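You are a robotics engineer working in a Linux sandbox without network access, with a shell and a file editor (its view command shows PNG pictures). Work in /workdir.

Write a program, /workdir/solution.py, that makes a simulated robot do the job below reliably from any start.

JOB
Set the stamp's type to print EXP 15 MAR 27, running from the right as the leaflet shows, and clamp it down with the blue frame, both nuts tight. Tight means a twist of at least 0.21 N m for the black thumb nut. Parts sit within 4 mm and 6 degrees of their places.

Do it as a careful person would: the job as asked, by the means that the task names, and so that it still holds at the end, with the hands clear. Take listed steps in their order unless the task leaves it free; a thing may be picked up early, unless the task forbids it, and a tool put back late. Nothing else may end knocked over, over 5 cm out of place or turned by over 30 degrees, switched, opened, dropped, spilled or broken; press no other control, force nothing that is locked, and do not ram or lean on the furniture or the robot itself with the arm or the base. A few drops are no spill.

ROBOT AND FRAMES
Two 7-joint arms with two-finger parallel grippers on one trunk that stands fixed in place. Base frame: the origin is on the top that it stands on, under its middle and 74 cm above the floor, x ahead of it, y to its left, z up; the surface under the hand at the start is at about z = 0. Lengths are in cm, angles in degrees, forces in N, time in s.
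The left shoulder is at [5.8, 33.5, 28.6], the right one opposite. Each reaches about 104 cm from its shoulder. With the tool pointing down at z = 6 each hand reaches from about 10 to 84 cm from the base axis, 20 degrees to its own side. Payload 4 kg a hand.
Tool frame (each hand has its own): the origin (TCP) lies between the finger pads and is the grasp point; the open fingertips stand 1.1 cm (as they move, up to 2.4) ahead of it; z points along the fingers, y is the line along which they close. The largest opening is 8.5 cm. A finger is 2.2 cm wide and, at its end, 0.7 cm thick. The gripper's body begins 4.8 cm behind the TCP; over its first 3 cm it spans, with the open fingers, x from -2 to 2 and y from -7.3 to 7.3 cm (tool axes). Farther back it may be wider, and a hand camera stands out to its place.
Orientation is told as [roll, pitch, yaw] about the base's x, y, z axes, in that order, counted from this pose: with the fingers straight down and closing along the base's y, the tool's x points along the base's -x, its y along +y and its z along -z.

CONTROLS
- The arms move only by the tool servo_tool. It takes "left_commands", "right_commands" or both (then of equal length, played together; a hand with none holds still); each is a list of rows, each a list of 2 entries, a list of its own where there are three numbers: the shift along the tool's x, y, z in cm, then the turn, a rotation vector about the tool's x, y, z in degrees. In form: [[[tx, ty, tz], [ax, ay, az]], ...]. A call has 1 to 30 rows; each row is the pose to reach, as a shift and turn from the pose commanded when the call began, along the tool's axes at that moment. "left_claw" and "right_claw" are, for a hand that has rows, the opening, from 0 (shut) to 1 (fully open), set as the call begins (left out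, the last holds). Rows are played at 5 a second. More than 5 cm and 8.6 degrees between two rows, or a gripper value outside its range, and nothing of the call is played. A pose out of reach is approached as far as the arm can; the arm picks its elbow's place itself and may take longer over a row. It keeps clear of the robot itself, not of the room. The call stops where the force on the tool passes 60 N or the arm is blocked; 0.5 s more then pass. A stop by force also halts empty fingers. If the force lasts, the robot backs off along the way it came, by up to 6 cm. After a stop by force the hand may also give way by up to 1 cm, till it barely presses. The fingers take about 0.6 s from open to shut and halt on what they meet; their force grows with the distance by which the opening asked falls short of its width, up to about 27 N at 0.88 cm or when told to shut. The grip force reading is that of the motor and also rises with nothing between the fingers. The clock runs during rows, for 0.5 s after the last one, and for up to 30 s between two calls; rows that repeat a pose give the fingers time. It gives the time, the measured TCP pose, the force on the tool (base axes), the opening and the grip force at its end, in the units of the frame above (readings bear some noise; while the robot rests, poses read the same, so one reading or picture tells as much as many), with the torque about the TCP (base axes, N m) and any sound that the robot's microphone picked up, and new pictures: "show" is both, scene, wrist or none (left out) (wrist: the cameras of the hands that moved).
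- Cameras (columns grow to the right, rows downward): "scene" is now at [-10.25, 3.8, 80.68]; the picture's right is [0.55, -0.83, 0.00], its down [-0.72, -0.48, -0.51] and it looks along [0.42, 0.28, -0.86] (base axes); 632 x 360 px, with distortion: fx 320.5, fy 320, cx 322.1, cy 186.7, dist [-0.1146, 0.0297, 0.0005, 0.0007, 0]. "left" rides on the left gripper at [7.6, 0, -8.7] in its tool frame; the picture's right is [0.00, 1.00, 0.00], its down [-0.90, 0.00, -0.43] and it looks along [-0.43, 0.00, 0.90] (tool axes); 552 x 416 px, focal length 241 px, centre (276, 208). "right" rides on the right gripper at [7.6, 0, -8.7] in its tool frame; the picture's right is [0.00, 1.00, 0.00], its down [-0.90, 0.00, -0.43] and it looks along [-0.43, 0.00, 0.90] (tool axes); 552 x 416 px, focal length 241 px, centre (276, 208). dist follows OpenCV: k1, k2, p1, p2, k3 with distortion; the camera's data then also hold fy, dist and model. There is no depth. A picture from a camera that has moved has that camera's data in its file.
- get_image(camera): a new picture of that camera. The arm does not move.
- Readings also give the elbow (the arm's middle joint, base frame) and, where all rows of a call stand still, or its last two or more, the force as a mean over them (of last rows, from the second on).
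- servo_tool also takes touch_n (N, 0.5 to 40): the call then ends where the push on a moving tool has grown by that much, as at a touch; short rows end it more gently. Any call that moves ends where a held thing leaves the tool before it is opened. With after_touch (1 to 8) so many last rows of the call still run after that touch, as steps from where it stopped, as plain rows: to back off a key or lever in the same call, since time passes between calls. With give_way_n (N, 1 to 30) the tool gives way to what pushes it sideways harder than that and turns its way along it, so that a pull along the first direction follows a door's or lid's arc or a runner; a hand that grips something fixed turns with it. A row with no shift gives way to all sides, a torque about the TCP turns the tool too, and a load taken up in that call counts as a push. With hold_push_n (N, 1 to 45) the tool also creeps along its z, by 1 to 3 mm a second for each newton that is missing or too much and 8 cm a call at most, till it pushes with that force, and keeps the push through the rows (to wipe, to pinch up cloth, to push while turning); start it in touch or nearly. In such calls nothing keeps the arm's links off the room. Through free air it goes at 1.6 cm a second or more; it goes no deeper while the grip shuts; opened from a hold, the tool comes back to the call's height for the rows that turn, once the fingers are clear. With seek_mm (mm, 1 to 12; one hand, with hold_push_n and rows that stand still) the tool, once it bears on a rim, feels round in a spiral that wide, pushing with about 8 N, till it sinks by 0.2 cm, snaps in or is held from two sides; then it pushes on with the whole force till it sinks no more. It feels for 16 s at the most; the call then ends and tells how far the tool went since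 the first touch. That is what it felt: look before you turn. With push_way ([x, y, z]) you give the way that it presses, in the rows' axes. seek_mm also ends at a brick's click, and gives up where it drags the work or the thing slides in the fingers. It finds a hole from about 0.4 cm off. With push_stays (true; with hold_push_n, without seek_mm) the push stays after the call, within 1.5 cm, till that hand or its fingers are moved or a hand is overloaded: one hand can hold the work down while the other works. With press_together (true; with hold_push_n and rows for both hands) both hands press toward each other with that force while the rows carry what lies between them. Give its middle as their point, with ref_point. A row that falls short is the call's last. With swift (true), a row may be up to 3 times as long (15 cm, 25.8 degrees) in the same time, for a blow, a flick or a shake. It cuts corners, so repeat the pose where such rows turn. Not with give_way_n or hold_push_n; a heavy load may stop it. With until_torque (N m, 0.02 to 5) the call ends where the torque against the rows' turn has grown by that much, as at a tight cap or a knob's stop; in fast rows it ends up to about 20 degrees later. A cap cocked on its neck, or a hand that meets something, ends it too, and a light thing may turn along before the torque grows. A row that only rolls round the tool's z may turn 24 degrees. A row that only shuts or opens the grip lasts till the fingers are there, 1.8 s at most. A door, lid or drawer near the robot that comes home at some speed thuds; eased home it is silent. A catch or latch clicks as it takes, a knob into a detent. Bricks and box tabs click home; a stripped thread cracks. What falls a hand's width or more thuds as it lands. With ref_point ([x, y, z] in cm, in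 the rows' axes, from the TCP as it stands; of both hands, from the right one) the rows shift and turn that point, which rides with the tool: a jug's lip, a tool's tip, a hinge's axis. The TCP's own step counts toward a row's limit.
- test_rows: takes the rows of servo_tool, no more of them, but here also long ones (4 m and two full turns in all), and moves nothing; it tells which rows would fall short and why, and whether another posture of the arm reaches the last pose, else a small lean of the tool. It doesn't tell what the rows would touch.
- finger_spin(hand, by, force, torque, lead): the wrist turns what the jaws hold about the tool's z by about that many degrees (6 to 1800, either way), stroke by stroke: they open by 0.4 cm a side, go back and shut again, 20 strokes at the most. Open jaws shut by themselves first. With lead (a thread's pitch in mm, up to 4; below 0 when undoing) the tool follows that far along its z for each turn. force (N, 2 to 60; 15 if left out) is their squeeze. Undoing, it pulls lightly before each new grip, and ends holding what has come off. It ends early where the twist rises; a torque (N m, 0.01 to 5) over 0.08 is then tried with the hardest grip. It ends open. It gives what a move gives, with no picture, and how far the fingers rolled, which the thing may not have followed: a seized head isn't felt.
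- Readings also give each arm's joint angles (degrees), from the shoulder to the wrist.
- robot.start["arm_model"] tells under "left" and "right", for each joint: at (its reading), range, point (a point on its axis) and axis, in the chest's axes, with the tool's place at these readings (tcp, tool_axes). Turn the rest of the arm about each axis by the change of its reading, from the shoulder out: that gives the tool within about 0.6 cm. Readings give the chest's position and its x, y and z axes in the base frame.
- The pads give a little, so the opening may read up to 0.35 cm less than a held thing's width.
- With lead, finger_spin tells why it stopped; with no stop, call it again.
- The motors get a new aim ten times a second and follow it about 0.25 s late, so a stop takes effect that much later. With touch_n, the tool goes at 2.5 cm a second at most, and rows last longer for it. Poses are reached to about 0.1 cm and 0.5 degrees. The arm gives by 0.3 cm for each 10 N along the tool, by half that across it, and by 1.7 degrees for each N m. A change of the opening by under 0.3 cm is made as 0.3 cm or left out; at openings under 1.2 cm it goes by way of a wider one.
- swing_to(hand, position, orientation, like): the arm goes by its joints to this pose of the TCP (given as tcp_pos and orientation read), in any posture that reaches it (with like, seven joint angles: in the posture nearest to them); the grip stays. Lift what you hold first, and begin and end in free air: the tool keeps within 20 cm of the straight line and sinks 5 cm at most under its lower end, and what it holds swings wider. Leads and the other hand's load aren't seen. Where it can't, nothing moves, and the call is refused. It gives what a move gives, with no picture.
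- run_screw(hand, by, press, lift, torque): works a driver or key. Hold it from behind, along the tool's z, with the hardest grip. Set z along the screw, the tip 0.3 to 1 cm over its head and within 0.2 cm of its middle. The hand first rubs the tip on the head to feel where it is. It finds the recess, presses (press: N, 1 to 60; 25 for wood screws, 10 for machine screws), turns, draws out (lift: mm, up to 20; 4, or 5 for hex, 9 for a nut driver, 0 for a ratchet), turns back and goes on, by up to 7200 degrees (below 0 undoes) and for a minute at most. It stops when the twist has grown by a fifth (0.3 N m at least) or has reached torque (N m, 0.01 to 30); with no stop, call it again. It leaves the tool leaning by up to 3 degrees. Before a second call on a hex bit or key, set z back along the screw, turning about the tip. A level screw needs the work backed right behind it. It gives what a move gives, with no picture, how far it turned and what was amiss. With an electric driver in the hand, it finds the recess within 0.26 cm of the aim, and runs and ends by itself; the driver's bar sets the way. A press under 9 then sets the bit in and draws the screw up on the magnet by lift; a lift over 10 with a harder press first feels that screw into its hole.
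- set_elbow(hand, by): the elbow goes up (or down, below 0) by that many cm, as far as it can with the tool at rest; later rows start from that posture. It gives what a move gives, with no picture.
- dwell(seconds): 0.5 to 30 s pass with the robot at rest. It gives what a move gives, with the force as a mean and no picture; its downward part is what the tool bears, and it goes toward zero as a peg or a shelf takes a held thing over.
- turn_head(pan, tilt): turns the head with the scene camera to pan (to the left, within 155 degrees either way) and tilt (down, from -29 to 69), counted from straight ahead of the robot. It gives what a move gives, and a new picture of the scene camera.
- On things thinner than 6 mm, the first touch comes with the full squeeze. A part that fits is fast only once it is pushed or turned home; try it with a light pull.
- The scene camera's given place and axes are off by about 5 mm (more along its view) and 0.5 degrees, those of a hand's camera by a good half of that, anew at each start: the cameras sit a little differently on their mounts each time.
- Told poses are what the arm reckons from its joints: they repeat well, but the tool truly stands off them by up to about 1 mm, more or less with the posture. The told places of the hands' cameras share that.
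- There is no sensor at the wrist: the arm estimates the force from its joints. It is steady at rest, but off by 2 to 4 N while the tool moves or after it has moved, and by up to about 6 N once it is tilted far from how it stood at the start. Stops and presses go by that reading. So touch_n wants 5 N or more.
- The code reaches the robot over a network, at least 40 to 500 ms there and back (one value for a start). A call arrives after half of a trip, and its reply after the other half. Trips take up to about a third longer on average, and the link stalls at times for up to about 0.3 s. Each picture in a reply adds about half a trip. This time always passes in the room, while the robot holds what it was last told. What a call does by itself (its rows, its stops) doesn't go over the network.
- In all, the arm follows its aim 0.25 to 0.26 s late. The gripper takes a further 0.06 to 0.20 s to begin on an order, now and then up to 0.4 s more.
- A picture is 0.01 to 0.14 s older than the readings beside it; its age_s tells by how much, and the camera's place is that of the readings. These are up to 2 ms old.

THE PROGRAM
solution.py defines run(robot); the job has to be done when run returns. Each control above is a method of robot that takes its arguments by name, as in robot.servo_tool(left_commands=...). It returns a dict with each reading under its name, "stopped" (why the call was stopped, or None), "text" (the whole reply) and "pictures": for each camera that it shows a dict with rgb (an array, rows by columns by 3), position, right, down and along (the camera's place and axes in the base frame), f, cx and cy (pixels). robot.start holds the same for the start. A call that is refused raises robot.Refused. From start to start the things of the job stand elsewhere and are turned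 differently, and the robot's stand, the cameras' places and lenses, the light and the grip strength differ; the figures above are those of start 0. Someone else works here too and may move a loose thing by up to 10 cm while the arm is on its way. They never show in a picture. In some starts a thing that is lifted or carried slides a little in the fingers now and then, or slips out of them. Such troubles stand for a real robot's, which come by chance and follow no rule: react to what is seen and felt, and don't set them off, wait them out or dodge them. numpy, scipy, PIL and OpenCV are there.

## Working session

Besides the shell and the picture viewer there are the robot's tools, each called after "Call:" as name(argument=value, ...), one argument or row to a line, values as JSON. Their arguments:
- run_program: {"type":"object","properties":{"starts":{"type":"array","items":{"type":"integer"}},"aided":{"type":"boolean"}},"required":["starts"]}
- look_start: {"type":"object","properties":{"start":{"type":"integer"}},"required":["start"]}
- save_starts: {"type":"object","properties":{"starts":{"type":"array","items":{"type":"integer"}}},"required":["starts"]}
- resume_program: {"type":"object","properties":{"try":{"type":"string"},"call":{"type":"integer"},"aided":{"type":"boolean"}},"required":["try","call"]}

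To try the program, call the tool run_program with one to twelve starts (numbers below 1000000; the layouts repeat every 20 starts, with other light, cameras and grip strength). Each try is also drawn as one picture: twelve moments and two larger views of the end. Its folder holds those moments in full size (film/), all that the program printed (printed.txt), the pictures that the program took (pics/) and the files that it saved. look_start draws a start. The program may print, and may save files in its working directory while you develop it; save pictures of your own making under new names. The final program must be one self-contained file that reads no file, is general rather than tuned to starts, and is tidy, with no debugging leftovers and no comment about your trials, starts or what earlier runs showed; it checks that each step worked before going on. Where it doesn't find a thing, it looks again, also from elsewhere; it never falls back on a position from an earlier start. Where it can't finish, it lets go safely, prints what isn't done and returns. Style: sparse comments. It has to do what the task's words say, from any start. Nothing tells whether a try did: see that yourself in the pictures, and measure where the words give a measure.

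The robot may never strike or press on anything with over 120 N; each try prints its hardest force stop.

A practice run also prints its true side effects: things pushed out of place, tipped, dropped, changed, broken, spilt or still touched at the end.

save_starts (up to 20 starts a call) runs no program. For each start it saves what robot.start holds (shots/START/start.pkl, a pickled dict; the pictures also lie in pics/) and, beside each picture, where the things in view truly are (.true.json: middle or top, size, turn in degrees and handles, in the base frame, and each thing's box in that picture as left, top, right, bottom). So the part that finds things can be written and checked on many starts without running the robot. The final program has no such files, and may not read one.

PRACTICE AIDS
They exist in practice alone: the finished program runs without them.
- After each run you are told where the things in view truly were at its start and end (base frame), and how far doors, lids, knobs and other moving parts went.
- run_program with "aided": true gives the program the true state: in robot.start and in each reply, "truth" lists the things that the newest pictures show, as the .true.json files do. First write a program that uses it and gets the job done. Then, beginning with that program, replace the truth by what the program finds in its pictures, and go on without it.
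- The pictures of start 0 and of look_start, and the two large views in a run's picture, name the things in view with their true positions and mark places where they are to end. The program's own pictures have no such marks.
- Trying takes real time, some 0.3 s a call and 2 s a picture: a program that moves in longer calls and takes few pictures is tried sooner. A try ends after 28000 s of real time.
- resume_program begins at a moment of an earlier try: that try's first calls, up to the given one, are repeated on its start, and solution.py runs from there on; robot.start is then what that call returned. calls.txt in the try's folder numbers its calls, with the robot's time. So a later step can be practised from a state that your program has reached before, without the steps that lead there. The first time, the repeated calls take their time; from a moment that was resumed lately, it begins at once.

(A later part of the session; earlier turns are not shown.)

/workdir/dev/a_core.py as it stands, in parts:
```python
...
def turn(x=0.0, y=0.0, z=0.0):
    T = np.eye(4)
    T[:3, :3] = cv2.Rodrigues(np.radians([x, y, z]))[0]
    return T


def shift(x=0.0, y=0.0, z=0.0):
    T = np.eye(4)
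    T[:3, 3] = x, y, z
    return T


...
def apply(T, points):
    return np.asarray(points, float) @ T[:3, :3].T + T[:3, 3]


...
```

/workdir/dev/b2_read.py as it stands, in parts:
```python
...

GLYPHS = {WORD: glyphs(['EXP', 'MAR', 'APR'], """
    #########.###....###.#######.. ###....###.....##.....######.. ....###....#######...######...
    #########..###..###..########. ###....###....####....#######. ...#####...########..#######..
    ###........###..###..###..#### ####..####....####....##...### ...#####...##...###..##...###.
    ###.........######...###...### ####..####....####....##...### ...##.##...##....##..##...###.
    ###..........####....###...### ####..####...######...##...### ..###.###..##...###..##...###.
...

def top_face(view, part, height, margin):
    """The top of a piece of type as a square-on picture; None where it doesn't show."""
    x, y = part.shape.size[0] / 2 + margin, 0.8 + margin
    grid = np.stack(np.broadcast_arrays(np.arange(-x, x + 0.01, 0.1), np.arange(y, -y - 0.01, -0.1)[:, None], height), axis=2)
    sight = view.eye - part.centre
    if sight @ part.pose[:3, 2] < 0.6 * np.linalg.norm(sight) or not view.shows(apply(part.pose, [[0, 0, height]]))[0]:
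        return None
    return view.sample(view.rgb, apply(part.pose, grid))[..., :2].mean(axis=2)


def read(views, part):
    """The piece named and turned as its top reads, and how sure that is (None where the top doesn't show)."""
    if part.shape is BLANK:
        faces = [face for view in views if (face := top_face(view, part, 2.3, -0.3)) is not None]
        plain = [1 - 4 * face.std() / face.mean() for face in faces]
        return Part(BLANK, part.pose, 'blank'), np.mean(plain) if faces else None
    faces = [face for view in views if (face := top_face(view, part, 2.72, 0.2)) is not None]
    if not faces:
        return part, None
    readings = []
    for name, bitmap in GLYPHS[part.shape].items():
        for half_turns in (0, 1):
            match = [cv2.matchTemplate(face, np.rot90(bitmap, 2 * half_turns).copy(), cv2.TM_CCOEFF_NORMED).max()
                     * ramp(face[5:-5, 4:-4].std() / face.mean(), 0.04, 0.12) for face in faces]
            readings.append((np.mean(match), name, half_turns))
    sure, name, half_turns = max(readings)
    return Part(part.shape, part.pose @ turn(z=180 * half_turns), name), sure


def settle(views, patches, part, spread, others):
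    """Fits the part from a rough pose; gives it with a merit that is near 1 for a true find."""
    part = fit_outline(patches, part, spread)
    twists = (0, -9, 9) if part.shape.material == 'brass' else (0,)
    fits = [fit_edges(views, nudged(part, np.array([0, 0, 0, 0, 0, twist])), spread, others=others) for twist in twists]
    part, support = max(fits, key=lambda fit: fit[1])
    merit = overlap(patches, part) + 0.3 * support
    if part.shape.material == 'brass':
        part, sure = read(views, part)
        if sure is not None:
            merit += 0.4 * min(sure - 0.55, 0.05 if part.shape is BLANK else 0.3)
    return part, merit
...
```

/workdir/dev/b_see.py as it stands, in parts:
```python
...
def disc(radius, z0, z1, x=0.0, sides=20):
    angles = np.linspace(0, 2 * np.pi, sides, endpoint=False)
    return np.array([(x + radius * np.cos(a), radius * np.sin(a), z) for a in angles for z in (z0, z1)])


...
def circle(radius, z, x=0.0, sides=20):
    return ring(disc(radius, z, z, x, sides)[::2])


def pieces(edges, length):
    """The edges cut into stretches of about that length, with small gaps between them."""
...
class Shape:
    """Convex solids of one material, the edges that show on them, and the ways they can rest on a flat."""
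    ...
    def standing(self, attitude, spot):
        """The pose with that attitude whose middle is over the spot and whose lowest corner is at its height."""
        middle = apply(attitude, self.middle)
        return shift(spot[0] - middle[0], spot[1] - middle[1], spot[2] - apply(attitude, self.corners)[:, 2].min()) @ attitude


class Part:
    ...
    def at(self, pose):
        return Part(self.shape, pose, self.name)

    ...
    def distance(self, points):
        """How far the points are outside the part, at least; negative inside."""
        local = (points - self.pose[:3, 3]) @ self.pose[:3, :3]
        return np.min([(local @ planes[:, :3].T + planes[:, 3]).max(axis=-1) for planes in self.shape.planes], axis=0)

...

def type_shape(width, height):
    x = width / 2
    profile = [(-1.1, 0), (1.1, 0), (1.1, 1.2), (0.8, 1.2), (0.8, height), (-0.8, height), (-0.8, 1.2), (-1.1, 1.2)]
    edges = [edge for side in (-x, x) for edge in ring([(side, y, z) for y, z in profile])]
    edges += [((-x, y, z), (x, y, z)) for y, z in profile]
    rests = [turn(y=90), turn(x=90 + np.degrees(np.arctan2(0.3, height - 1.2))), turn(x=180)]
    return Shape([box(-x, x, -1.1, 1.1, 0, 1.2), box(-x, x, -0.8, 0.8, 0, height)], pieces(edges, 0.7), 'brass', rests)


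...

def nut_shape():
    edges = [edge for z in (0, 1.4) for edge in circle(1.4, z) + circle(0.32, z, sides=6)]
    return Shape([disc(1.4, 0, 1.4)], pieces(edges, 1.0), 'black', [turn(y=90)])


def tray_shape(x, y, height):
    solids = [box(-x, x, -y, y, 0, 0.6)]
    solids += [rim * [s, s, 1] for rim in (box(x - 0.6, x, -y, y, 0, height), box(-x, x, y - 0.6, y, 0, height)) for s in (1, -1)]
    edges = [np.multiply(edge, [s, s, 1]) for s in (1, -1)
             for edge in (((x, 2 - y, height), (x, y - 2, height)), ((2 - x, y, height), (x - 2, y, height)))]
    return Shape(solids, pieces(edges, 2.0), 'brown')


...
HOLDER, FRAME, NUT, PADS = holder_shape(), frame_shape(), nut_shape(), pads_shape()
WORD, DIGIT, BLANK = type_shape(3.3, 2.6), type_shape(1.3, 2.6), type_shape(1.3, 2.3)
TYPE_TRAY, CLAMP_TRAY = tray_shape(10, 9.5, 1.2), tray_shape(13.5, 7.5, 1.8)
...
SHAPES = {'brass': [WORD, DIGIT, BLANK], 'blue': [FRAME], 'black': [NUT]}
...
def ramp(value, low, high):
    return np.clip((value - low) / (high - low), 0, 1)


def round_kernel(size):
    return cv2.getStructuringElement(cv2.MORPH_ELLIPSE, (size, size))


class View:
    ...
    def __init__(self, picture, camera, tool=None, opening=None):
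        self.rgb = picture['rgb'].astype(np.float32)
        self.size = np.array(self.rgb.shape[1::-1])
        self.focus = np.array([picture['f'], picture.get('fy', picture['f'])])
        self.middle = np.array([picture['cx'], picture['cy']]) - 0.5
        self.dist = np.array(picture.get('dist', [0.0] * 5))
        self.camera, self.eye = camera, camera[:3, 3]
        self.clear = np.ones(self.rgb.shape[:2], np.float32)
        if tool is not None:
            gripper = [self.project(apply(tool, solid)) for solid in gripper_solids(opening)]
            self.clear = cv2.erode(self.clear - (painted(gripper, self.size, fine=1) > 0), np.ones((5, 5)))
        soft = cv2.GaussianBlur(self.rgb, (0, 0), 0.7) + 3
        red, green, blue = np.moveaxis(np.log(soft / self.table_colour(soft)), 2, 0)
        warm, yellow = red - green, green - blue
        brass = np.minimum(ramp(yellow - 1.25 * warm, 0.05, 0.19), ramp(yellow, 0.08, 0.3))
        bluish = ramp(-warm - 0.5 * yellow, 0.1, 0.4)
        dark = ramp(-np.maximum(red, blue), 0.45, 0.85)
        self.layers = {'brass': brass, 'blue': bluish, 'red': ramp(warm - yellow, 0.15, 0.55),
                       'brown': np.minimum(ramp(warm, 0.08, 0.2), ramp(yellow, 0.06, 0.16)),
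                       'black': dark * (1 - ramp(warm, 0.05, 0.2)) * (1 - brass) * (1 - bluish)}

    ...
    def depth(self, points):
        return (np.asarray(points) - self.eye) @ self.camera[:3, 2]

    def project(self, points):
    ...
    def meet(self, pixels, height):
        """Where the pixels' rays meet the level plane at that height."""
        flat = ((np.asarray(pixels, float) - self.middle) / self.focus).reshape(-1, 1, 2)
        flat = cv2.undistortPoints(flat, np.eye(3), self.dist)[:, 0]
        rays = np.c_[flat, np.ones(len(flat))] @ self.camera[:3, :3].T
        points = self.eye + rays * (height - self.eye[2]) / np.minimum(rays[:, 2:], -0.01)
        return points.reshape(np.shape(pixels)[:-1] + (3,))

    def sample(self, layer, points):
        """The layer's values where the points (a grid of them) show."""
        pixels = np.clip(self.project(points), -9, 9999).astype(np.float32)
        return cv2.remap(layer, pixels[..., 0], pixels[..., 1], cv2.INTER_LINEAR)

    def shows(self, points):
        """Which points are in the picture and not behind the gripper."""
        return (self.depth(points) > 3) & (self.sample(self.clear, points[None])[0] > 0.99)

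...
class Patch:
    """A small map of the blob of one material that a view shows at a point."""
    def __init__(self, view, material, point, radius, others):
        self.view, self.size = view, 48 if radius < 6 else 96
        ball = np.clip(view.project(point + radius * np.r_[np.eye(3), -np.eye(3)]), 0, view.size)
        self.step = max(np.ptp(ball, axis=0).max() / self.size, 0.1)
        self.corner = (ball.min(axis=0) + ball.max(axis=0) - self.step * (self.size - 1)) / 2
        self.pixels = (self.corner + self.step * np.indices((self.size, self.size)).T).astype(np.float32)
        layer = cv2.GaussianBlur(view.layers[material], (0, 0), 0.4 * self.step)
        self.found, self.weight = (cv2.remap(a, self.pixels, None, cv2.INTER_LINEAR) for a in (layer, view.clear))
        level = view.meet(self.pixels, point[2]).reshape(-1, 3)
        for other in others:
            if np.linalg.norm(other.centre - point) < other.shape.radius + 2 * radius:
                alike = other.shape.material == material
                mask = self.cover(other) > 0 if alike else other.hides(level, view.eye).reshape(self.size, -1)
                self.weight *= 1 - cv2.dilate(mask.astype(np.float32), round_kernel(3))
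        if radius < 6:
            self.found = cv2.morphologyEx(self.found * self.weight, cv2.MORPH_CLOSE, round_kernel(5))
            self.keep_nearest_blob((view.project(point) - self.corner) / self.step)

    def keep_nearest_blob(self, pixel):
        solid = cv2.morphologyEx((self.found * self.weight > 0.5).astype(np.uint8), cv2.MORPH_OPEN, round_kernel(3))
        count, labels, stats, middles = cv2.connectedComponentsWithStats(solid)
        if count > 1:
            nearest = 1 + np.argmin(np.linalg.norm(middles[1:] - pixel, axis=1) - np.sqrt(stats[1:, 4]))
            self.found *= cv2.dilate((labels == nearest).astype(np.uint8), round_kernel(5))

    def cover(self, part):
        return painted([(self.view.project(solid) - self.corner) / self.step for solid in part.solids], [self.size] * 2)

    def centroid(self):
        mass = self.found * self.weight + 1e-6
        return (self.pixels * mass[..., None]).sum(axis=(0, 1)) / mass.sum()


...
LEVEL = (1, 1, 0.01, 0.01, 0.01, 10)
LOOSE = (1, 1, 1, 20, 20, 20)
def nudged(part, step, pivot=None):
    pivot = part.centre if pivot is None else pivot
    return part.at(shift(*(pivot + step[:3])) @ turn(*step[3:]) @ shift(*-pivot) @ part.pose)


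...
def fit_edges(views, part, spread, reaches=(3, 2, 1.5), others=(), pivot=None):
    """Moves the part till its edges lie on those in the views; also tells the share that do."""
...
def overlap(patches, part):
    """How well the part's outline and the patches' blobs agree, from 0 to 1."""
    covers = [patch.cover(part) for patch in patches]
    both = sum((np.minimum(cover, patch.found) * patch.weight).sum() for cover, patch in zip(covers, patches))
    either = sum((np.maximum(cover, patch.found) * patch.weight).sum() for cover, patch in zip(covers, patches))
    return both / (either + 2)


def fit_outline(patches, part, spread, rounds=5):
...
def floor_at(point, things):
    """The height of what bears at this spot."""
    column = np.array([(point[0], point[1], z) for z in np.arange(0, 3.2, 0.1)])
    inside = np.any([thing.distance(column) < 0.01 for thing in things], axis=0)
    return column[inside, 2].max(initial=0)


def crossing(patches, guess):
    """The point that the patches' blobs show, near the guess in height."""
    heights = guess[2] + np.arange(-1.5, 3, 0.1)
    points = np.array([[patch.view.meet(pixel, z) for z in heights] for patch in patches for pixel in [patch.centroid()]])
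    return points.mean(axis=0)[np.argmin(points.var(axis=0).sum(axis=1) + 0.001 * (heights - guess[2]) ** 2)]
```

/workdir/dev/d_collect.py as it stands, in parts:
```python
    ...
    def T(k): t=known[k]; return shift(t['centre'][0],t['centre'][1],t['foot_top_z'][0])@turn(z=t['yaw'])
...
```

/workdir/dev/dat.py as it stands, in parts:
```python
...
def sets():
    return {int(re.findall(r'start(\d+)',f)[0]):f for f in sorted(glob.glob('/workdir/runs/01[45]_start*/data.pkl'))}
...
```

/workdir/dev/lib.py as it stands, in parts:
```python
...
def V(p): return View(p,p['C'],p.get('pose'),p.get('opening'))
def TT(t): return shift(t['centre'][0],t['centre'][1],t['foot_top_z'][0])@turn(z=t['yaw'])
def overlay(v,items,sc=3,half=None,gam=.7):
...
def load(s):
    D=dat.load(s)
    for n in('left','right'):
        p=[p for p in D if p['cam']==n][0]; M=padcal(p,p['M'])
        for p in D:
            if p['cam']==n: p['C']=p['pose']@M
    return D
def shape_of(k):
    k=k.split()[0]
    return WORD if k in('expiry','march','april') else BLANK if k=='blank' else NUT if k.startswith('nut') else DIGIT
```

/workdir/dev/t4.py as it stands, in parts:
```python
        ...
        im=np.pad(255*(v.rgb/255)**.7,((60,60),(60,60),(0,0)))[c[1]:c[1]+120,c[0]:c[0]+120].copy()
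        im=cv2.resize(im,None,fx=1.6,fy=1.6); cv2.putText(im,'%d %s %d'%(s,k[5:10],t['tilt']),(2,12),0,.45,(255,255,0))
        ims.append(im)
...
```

View /tmp/m.png

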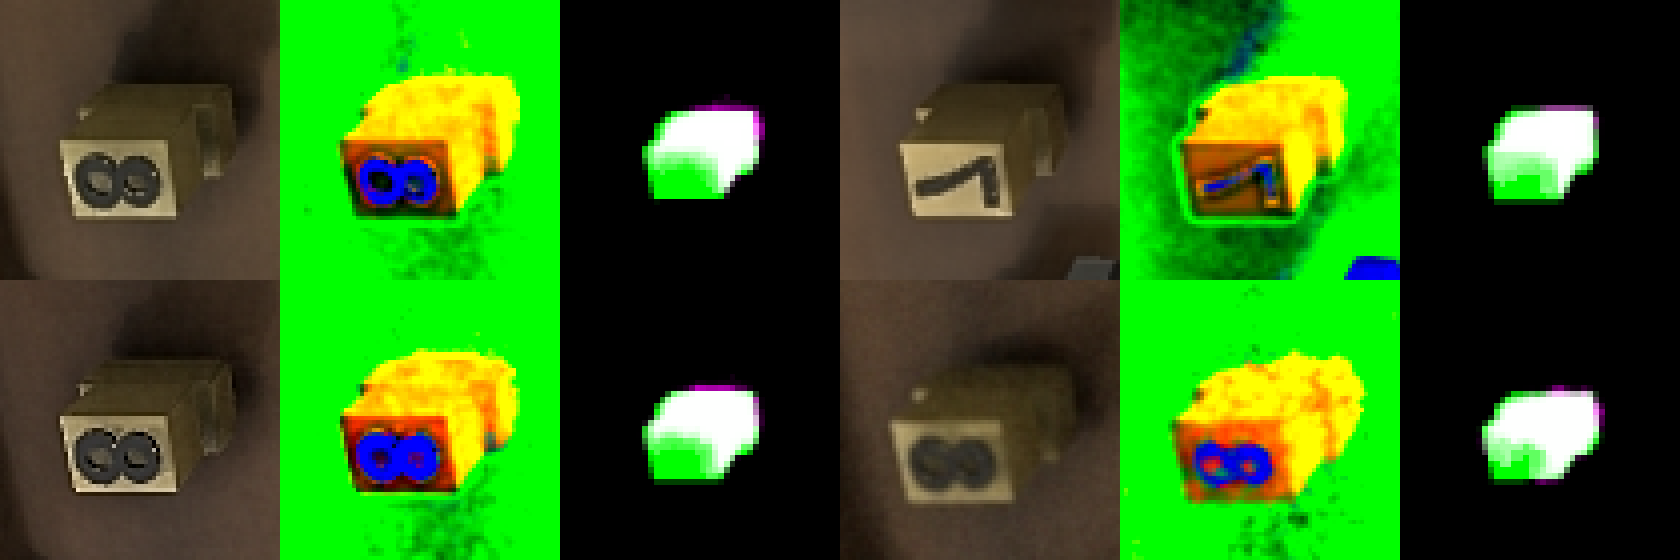

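```bash
cd /workdir/dev; python - <<'E'
s=open('b_see.py').read()
s=s.replace("""        bluish = ramp(""","""        brass = np.maximum(brass, ramp(yellow - warm, 0.04, 0.1) * ramp(yellow, 0.13, 0.21) * ramp(green, -0.5, -0.25))
        bluish = ramp(""")
s=s.replace("""        layer = cv2.GaussianBlur(view.layers[material], (0, 0), 0.4 * self.step)
        self.found, self.weight = (cv2.remap(a, self.pixels, None, cv2.INTER_LINEAR) for a in (layer, view.clear))
""","""        self.found, self.weight = self.taken(view.layers[material]), self.taken(view.clear)
""")
s=s.replace("""            self.found = cv2.morphologyEx(self.found * self.weight, cv2.MORPH_CLOSE, round_kernel(5))
""","""            tight, wide = (cv2.morphologyEx(self.found * self.weight, cv2.MORPH_CLOSE, round_kernel(k)) for k in (3, 9))
            self.found = np.maximum(tight, np.minimum(wide, 2 * self.taken(view.layers['black']) + tight))
""")
s=s.replace("""    def keep_nearest_blob(""","""    def taken(self, layer):
        return cv2.remap(cv2.GaussianBlur(layer, (0, 0), 0.4 * self.step), self.pixels, None, cv2.INTER_LINEAR)

    def keep_nearest_blob(""")
open('b_see.py','w').write(s)
s=open('b2_read.py').read()
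i=s.index('def top_face'); 
s=s[:i]+'''def top_face(view, part, height, margin):
    """The top of a piece of type as a square-on picture; None where it doesn't show."""
    x, y = part.shape.size[0] / 2 + margin, 0.8 + margin
    grid = np.stack(np.broadcast_arrays(np.arange(-x, x + 0.01, 0.1), np.arange(y, -y - 0.01, -0.1)[:, None], height), axis=2)
    sight = view.eye - part.centre
    if sight @ part.pose[:3, 2] < 0.55 * np.linalg.norm(sight) or not view.shows(apply(part.pose, [[0, 0, height]]))[0]:
        return None
    return view.sample(view.rgb, apply(part.pose, grid))[..., :2].mean(axis=2)


def read(views, part):
    """The piece named and turned as its top reads, and how sure that is (None where the top doesn't show)."""
    if part.shape is BLANK:
        faces = [face for view in views if (face := top_face(view, part, 2.3, -0.3)) is not None]
        plain = [1 - 4 * face.std() / face.mean() for face in faces]
        return Part(BLANK, part.pose, 'blank'), np.mean(plain) if faces else None
    faces = [face for view in views if (face := top_face(view, part, GLYPH_HEIGHT, 0.2)) is not None]
    if not faces:
        return part, None
    readings = []
    for name, bitmap in GLYPHS[part.shape].items():
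        for half_turns in (0, 1):
            match = [cv2.matchTemplate(face, np.rot90(bitmap, 2 * half_turns).copy(), cv2.TM_CCOEFF_NORMED).max()
                     * ramp(face[5:-5, 4:-4].std() / face.mean(), 0.04, 0.12) for face in faces]
            readings.append((np.mean(match), name, half_turns))
    sure, name, half_turns = max(readings)
    return Part(part.shape, part.pose @ turn(z=180 * half_turns), name), sure


def lettered(view, shape, spot, margin=1.0):
    """The upright piece near the spot whose lettering fits the picture best."""
    best = (-1, None)
    for yaw in range(0, 360, 10):
        part = Part(shape, shift(*spot) @ turn(z=yaw))
        face = top_face(view, part, GLYPH_HEIGHT, margin)
        for bitmap in GLYPHS[shape].values() if face is not None else ():
            match = cv2.matchTemplate(face, bitmap, cv2.TM_CCOEFF_NORMED)
            _, sure, _, (column, row) = cv2.minMaxLoc(match)
            if sure > best[0]:
                best = sure, part.at(part.pose @ shift(0.1 * column - 0.05 * (match.shape[1] - 1), 0.05 * (len(match) - 1) - 0.1 * row))
    return [best[1]] if best[0] > 0.65 else []


def settle(views, patches, part, spread, others):
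    """Fits the part's edges from a near pose; gives it with a merit of about 1 for a true find."""
    twists = (0, -9, 9) if part.shape.material == 'brass' else (0,)
    fits = [fit_edges(views, nudged(part, np.array([0, 0, 0, 0, 0, twist])), spread, others=others) for twist in twists]
    part, support = max(fits, key=lambda fit: fit[1])
    merit = overlap(patches, part)
    if part.shape.material == 'brass':
        part, sure = read(views, part)
        if sure is not None and part.shape is BLANK:
            merit += 0.4 * min(sure - 0.55, 0.05)
        elif sure is not None:
            merit = max(merit, 3 * sure - 1.7) + 0.4 * (sure - 0.55)
    return part, merit + 0.3 * support


def resting_guesses(patches, shape, rest, floor):
    """The two most likely headings of a part that rests in this way."""
    height = apply(shape.standing(rest, (0, 0, floor)), shape.middle)[2]
    x, y, _ = np.mean([patch.view.meet(patch.centroid(), height) for patch in patches], axis=0)
    turned = [Part(shape, shape.standing(turn(z=yaw) @ rest, (x, y, floor))) for yaw in range(0, 360, 15)]
    turned.sort(key=lambda part: -overlap(patches, part))
    _, across, up = turned[0].pose[:3, :3].T
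    unlike = [part for part in turned if min(abs(part.pose[:3, 1] @ across), part.pose[:3, 2] @ up) < 0.75]
    return turned[:1] + unlike[:1]


def recognise(views, shapes, point, others, upright=False):
    """The part that best explains the blob at the point, and its merit."""
    radius = max(shape.radius for shape in shapes) + 1.2
    patches = [Patch(view, shapes[0].material, point, radius, others) for view in views if view.shows(point[None])[0]]
    if not patches:
        return None, 0.0
    centre = crossing(patches, point)
    floors = {round(floor_at(centre + [x, y, 0], others), 1) for x in (-0.7, 0.7) for y in (-0.7, 0.7)}
    guesses = [part for shape in shapes for rest in shape.rests[:1 if upright else None] for floor in floors
               for part in resting_guesses(patches, shape, rest, floor)]
    guesses.sort(key=lambda part: -overlap(patches, part))
    guesses = [fit_outline(patches, part, LEVEL) for part in guesses[:4 if upright else 9]]
    guesses += [part for shape in shapes if shape in GLYPHS for floor in floors
                for part in lettered(patches[0].view, shape, (*point[:2], floor))]
    fits = sorted((settle(views, patches, part, LEVEL, others) for part in guesses), key=lambda fit: -fit[1])
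    if len(patches) > 1 and not upright:
        for part, _ in fits[:4]:
            leaning = fit_outline(patches, nudged(part, np.r_[centre - part.centre, 0, 0, 0]), LOOSE, rounds=8)
            leaning, merit = settle(views, patches, leaning, LOOSE, others)
            fits.append((leaning, merit - 0.05))
    return max(fits, key=lambda fit: fit[1])
'''
s=s.replace("GLYPHS = {WORD","GLYPH_HEIGHT = 2.72\nGLYPHS = {WORD")
open('b2_read.py','w').write(s)
E
cat > t9.py <<'E'
from lib import *
import time,pickle
def things(T): return [Part(TYPE_TRAY,TT(T['type tray'])),Part(CLAMP_TRAY,TT(T['clamp tray'])@turn(z=90)),Part(HOLDER,TT(T['type holder'])),Part(FRAME,TT(T['clamp frame']))]
ims=[]
for s in sets():
    D=load(s)
    for k in sorted({p['tag'] for p in D if p['tag'].startswith('drop')}):
        ps=[p for p in D if p['tag']==k]; vs=[V(p) for p in ps]; T=ps[-1]['truth']; k=k[5:]; t=T[k]
        oth=things(T)+[Part(shape_of(n),TT(u)) for n,u in T.items() if n.endswith(' type') and n!=k and u['tilt']<2]
        c=np.array(t['centre']); t0=time.time()
        B,m=recognise(vs,SHAPES[shape_of(k).material],np.r_[c[:2]+.3,1.5],oth)
        print(s,k,len(vs),'true',t['tilt'],'got',B.name,B.shape is shape_of(k),round(np.degrees(np.arccos(np.clip(B.pose[2,2],-1,1)))),(B.centre-c).round(2),'m%.2f %.1fs'%(m,time.time()-t0))
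        ims.append(overlay(vs[0],[B],3,32))
grid(ims,'/tmp/m2.png',8)
E
(python t7.py > /tmp/o1 &) ; python t9.py; sleep 25; cat /tmp/o1
```

```text
21 april type 2 true 102 got None True 102 [ 0.01 -0.1   0.05] m1.08 0.9s
21 blank type 3 true 0 got blank True 0 [ 0.08  0.06 -0.05] m1.03 1.2s
21 four type 3 true 102 got None True 102 [ 0.04 -0.1   0.05] m1.07 1.3s
21 march type 3 true 90 got None True 90 [ 0.04 -0.1  -0.05] m1.01 1.3s
21 nut0 3 true 56 got None True 0 [ 0.23  0.3  -0.5 ] m0.67 0.3s
21 two type 2 true 90 got None True 90 [ 0.07  0.03 -0.05] m0.91 0.9s
20 april type 3 true 0 got APR True 0 [-0.03 -0.05 -0.1 ] m1.20 1.5s
20 march type 3 true 102 got None True 102 [-0.   -0.03  0.05] m1.14 1.3s
20 nut0 3 true 180 got None True 0 [-0.12 -0.03  0.  ] m0.94 0.4s
20 two type 3 true 0 got 2 True 0 [0.03 0.02 0.12] m1.13 1.3s
24 april type 2 true 102 got None True 102 [-0.13  0.11  0.05] m1.07 0.8s
24 blank type 3 true 0 got blank True 1 [-0.01  0.02  0.12] m1.04 1.2s
24 four type 3 true 90 got None True 90 [-0.04  0.09 -0.05] m1.06 1.2s
24 march type 3 true 180 got None True 180 [-0.02  0.08 -0.1 ] m1.08 1.2s
24 two type 3 true 0 got 2 True 0 [ 0.01  0.04 -0.1 ] m1.13 1.3s
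27 april type 2 true 90 got None True 90 [-0.08 -0.06 -0.05] m1.00 1.0s
27 blank type 3 true 90 got blank True 90 [-0.05 -0.04 -0.05] m1.10 1.3s
27 march type 2 true 0 got MAR True 0 [ 0.02 -0.05 -0.1 ] m1.16 1.1s
27 two type 2 true 90 got None True 90 [-0.11 -0.12 -0.05] m1.08 0.9s
33 april type 2 true 102 got None True 102 [-0.09 -0.06  0.05] m1.13 1.1s
33 four type 2 true 102 got None True 102 [ 0.11 -0.13  0.05] m1.05 1.1s
33 march type 3 true 0 got MAR True 0 [ 0.04 -0.   -0.1 ] m1.13 1.4s
33 nut0 3 true 180 got None True 16 [ 0.12  0.11 -0.37] m0.90 0.5s
35 four type 3 true 90 got None True 90 [ 0.12 -0.04 -0.05] m1.09 1.4s
35 nut0 2 true 0 got None True 0 [-0.01  0.09  0.  ] m1.03 0.4s
36 april type 3 true 90 got None False 90 [-0.07  0.02  0.92] m1.01 1.4s
36 blank type 2 true 180 got blank True 180 [ 0.04  0.02 -0.05] m1.00 0.9s
36 four type 2 true 102 got None True 102 [-0.01  0.06  0.05] m1.04 0.9s
36 march type 3 true 0 got MAR True 0 [ 0.05 -0.01 -0.1 ] m1.13 1.6s
36 two type 3 true 0 got 2 True 0 [-0.    0.07 -0.1 ] m1.18 1.4s
214
[[0.    0.    0.002 0.991 0.676 0.112]
 [0.    0.001 0.008 1.013 0.687 0.13 ]
 [0.006 0.006 0.086 1.077 0.736 0.151]
 [0.045 0.029 0.478 1.179 0.865 0.192]
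 [0.093 0.069 1.384 1.345 0.928 0.227]
 [0.119 0.098 3.086 1.435 0.944 0.263]
 [0.125 0.105 4.242 1.46  0.947 0.284]]
```

View /tmp/m2.png

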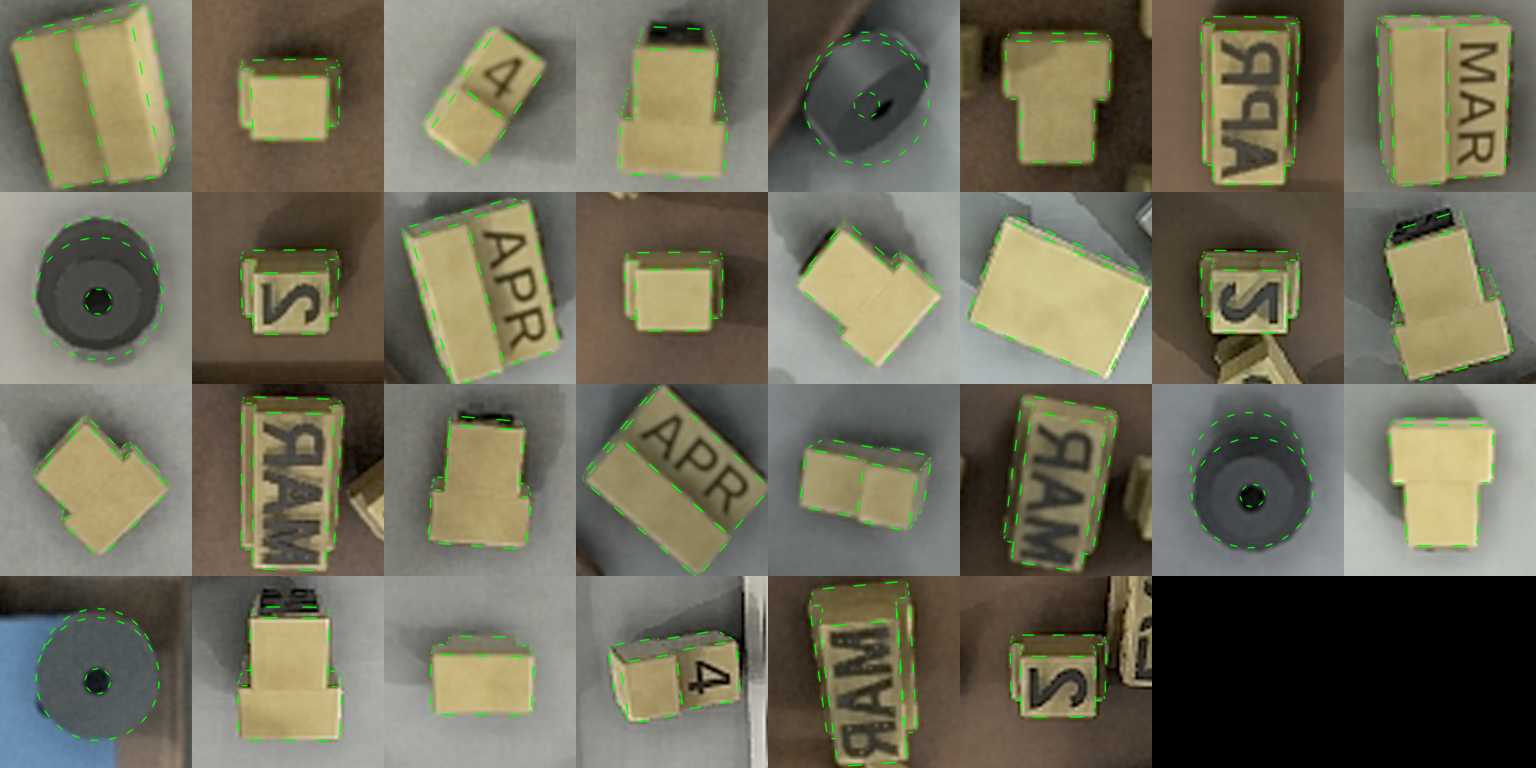

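```bash
cd /workdir/dev; cat > t10.py <<'E'
from lib import *
ims=[]
for s in (20,21,33,35):
    D=load(s)
    for p in D:
        if 'nut0' in p['tag']:
            v=V(p); t=p['truth']['nut0']; c=v.project(np.array(t['centre'])).astype(int); h=int(2.4*241/v.depth(np.array(t['centre'])))
            im=np.pad(255*(v.rgb/255)**.45,((h,h),(h,h),(0,0)))[c[1]:c[1]+2*h,c[0]:c[0]+2*h]
            if im.size==0: continue
            im=cv2.resize(im,(250,250),interpolation=cv2.INTER_CUBIC); im=(im-im.min())*1.5; cv2.putText(im,'%d %s %d'%(s,p['tag'],t['tilt']),(2,12),0,.45,(255,255,0)); ims.append(im)
grid(ims,'/tmp/m.png',6)
E
python t10.py
```

```text
(no output)
```

View /tmp/m.png

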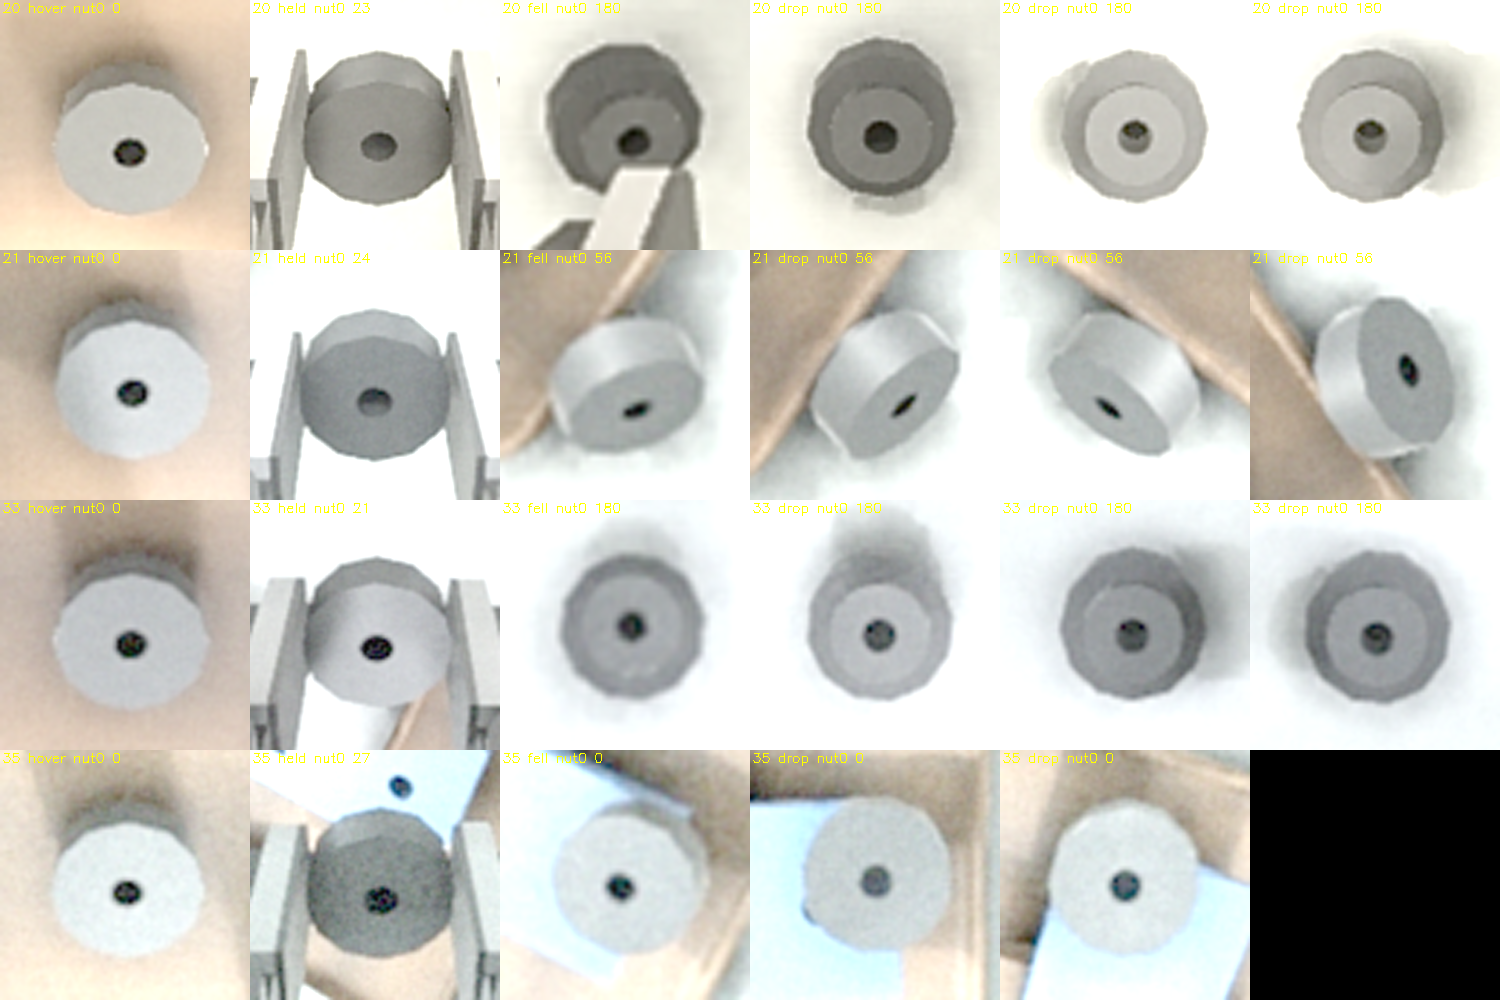

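```bash
cd /workdir/dev; python - <<'E'
s=open('b_see.py').read()
a=s.index('def nut_shape'); b=s.index('def tray_shape')
s=s[:a]+'''def nut_shape(h=0.4,r=0.9,R=1.38,hole=.3):
    edges = circle(R, h) + circle(R, 1.4) + circle(r, 0, sides=14) + circle(hole, 0, sides=6) + circle(hole, 1.4, sides=6)
    return Shape([disc(R, h, 1.4), disc(r, 0, h)], pieces(edges, 1.0), 'black', [turn(y=90), turn(x=180)])


'''+s[b:]
open('b_see.py','w').write(s)
s=open('b2_read.py').read()
a=s.index("    if len(patches) > 1 and not upright:")
s=s[:a]+'''    if len(patches) > 1 and not upright:
        attitudes = [turn(z=yaw) @ turn(*np.multiply(axis, tilt)) for yaw in range(0, 360, 30)
                     for axis in ((1, 0), (0, 1)) for tilt in (30, 60, 135)]
        leaning = [Part(shape, shift(*centre) @ attitude @ shift(*-shape.middle)) for shape in shapes for attitude in attitudes]
        leaning.sort(key=lambda part: -overlap(patches, part))
        for part in leaning[:3] + [nudged(part, np.r_[centre - part.centre, 0, 0, 0]) for part, _ in fits[:3]]:
            part, merit = settle(views, patches, fit_outline(patches, part, LOOSE, rounds=8), LOOSE, others)
            afloat = abs(clearance(apply(part.pose, part.shape.edges.reshape(-1, 3)), others))
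            fits.append((part, merit - 0.06 - 0.4 * max(0, afloat - 0.2)))
    return max(fits, key=lambda fit: fit[1])
'''
open('b2_read.py','w').write(s)
s=open('b_see.py').read()
s=s.replace('''def type_shape(''','''def clearance(points, things, enough=1.0):
    """The least distance from the points to the table and the things, or `enough` where it is more."""
    least = min(enough, points[:, 2].min())
    for thing in things:
        local = (points - thing.pose[:3, 3]) @ thing.pose[:3, :3]
        near = (np.abs(local - thing.shape.middle) < thing.shape.size / 2 + enough).all(axis=1)
        if near.any():
            least = min(least, thing.distance(points[near]).min())
    return least


def type_shape(''')
open('b_see.py','w').write(s)
E
cat > t11.py <<'E'
from lib import *
S=[]
for s in (20,21,33,35):
    D=load(s)
    for tag in('drop nut0','hover nut0','frame'):
        ps=[p for p in D if p['tag']==tag]; T=ps[-1]['truth']; t=T['nut0']
        if t['tilt'] not in(0,180): continue
        S.append(([V(p) for p in ps],shift(*t['centre'])@turn(x=t['tilt'])@shift(z=-.7)))
for kw in [dict(h=h) for h in(.2,.3,.4,.5,.6)]+[dict(r=r) for r in(.8,.85,.95,1.)]+[dict(R=r) for r in(1.33,1.36,1.41)]+[dict(hole=r) for r in(.27,.33,.36)]:
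    sh=nut_shape(**kw); q=[fit_edges(vs,Part(sh,P),(1,1,.1,.01,.01,.01),(3,2,1.5,1.5))[1] for vs,P in S]; print(kw,np.round(q,2),np.mean(q).round(3))
E
python t11.py; python t9.py | grep -E "nut|april|four"
```

```text
{'h': 0.2} [0.54 0.47 0.49 0.51 0.47 0.46 0.48 0.36 0.54 0.51 0.43] 0.477
{'h': 0.3} [0.58 0.47 0.49 0.53 0.46 0.5  0.49 0.39 0.54 0.55 0.45] 0.496
{'h': 0.4} [0.59 0.5  0.49 0.56 0.45 0.53 0.5  0.39 0.54 0.56 0.47] 0.507
{'h': 0.5} [0.59 0.5  0.49 0.55 0.45 0.54 0.49 0.39 0.54 0.56 0.46] 0.506
{'h': 0.6} [0.57 0.49 0.47 0.53 0.45 0.54 0.48 0.39 0.54 0.56 0.44] 0.497
{'r': 0.8} [0.43 0.5  0.49 0.56 0.45 0.4  0.5  0.39 0.54 0.56 0.47] 0.48
{'r': 0.85} [0.42 0.5  0.49 0.56 0.45 0.41 0.5  0.39 0.54 0.56 0.47] 0.481
{'r': 0.95} [0.63 0.5  0.49 0.56 0.45 0.54 0.5  0.39 0.54 0.56 0.47] 0.512
{'r': 1.0} [0.47 0.5  0.49 0.56 0.45 0.45 0.5  0.39 0.54 0.56 0.47] 0.489
{'R': 1.33} [0.43 0.35 0.37 0.32 0.35 0.5  0.34 0.32 0.37 0.47 0.44] 0.387
{'R': 1.36} [0.58 0.51 0.49 0.54 0.45 0.54 0.48 0.36 0.49 0.55 0.46] 0.496
{'R': 1.41} [0.58 0.51 0.5  0.55 0.46 0.44 0.5  0.39 0.59 0.56 0.47] 0.504
{'hole': 0.27} [0.54 0.4  0.49 0.49 0.45 0.48 0.43 0.39 0.47 0.55 0.46] 0.468
{'hole': 0.33} [0.62 0.51 0.5  0.56 0.45 0.55 0.51 0.39 0.55 0.56 0.47] 0.516
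{'hole': 0.36} [0.62 0.52 0.5  0.57 0.46 0.55 0.51 0.4  0.56 0.57 0.47] 0.521
21 april type 2 true 102 got None True 102 [ 0.01 -0.1   0.05] m1.08 1.0s
21 four type 3 true 102 got None True 102 [ 0.04 -0.1   0.05] m1.07 1.3s
21 nut0 3 true 56 got None True 0 [ 0.19  0.28 -0.5 ] m0.66 0.6s
20 april type 3 true 0 got APR True 0 [-0.03 -0.05 -0.1 ] m1.20 1.5s
20 nut0 3 true 180 got None True 180 [-0.12 -0.03  0.  ] m1.01 0.6s
24 april type 2 true 102 got None True 102 [-0.13  0.11  0.05] m1.07 0.9s
24 four type 3 true 90 got None True 90 [-0.04  0.09 -0.05] m1.06 1.3s
27 april type 2 true 90 got None True 90 [-0.08 -0.06 -0.05] m1.00 0.9s
33 april type 2 true 102 got None True 102 [-0.09 -0.06  0.05] m1.13 1.1s
33 four type 2 true 102 got None True 102 [ 0.11 -0.13  0.05] m1.05 1.0s
33 nut0 3 true 180 got None True 180 [0.03 0.01 0.  ] m0.92 0.6s
35 four type 3 true 90 got None True 90 [ 0.12 -0.04 -0.05] m1.09 1.2s
35 nut0 2 true 0 got None True 6 [-0.01  0.09 -0.05] m0.95 0.5s
36 april type 3 true 90 got None True 90 [-0.08  0.05 -0.05] m1.01 1.3s
36 four type 2 true 102 got None True 102 [-0.01  0.06  0.05] m1.04 0.9s
```

```bash
cd /workdir/dev; python - <<'E'
s=open('b_see.py').read()
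a=s.index('def nut_shape'); b=s.index('def tray_shape')
s=s[:a]+'''def nut_shape():
    edges = circle(1.385, 0.45) + circle(1.385, 1.4) + circle(0.93, 0, sides=14) + circle(0.35, 0, sides=6) + circle(0.35, 1.4, sides=6)
    return Shape([disc(1.4, 0.45, 1.4), disc(0.93, 0, 0.45)], pieces(edges, 1.0), 'black', [turn(y=90), turn(x=180)])


'''+s[b:]
open('b_see.py','w').write(s)
E
cat > t12.py <<'E'
from lib import *
def things(T): return [Part(TYPE_TRAY,TT(T['type tray'])),Part(CLAMP_TRAY,TT(T['clamp tray'])@turn(z=90)),Part(HOLDER,TT(T['type holder'])),Part(FRAME,TT(T['clamp frame']))]
ims=[]
for s in sets():
    D=load(s)
    for p in D:
        if p['tag'] in('frame','hover nut0') or (s==21 and p['tag']=='drop nut0'):
            v=V(p); T=p['truth']
            for k in('nut0','nut1')[:2 if p['tag']=='frame' else 1]:
                c=np.array(T[k]['centre'])
                if not v.shows(c[None])[0]: continue
                B,m=recognise([v],[NUT],c+.2,things(T),True); pa=Patch(v,'black',c,2.8,things(T))
                print(s,p['tag'],k,(B.centre-c).round(2),'%.2f %.2f'%(m,overlap([pa],B)))
                ims.append(cv2.resize(np.vstack([255*(pa.taken(v.rgb)/255)**.6,255*np.dstack([pa.found,pa.cover(B),pa.weight*.5])]),None,fx=2.5,fy=2.5))
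grid(ims,'/tmp/m.png',12)
E
python t12.py
```

```text
21 frame nut0 [ 0.06 -0.08 -0.  ] 1.02 0.89
21 frame nut1 [ 0.08 -0.07 -0.  ] 1.05 0.91
21 hover nut0 nut0 [ 0.06 -0.07 -0.  ] 1.09 0.93
21 drop nut0 nut0 [ 0.16  0.23 -0.5 ] 0.71 0.58
21 drop nut0 nut0 [ 0.38  0.08 -0.5 ] 0.67 0.60
21 drop nut0 nut0 [ 0.15  0.34 -0.5 ] 0.63 0.56
20 frame nut0 [-0.15 -0.05 -0.  ] 1.03 0.88
20 frame nut1 [-0.07 -0.1  -0.  ] 1.02 0.86
20 hover nut0 nut0 [-0.1  -0.03 -0.  ] 1.05 0.90
24 frame nut0 [ 0.09  0.02 -0.  ] 1.07 0.92
24 frame nut1 [ 0.07  0.03 -0.  ] 1.07 0.91
27 frame nut0 [ 0.06 -0.05 -0.  ] 1.06 0.91
27 frame nut1 [ 0.05 -0.05 -0.  ] 1.07 0.90
27 hover nut0 nut0 [ 0.02  0.01 -0.  ] 1.10 0.92
33 frame nut0 [ 0.1  -0.01 -0.  ] 1.00 0.88
33 frame nut1 [ 0.04  0.02 -0.  ] 1.01 0.88
33 hover nut0 nut0 [ 0.05 -0.04 -0.  ] 1.07 0.92
35 frame nut0 [ 0.04  0.05 -0.  ] 1.01 0.87
35 frame nut1 [ 0.04  0.1  -0.  ] 1.05 0.90
35 hover nut0 nut0 [ 0.07  0.03 -0.  ] 1.08 0.91
36 frame nut0 [ 0.1   0.23 -0.  ] 0.84 0.71
36 frame nut1 [ 0.03  0.22 -0.  ] 0.94 0.80
```

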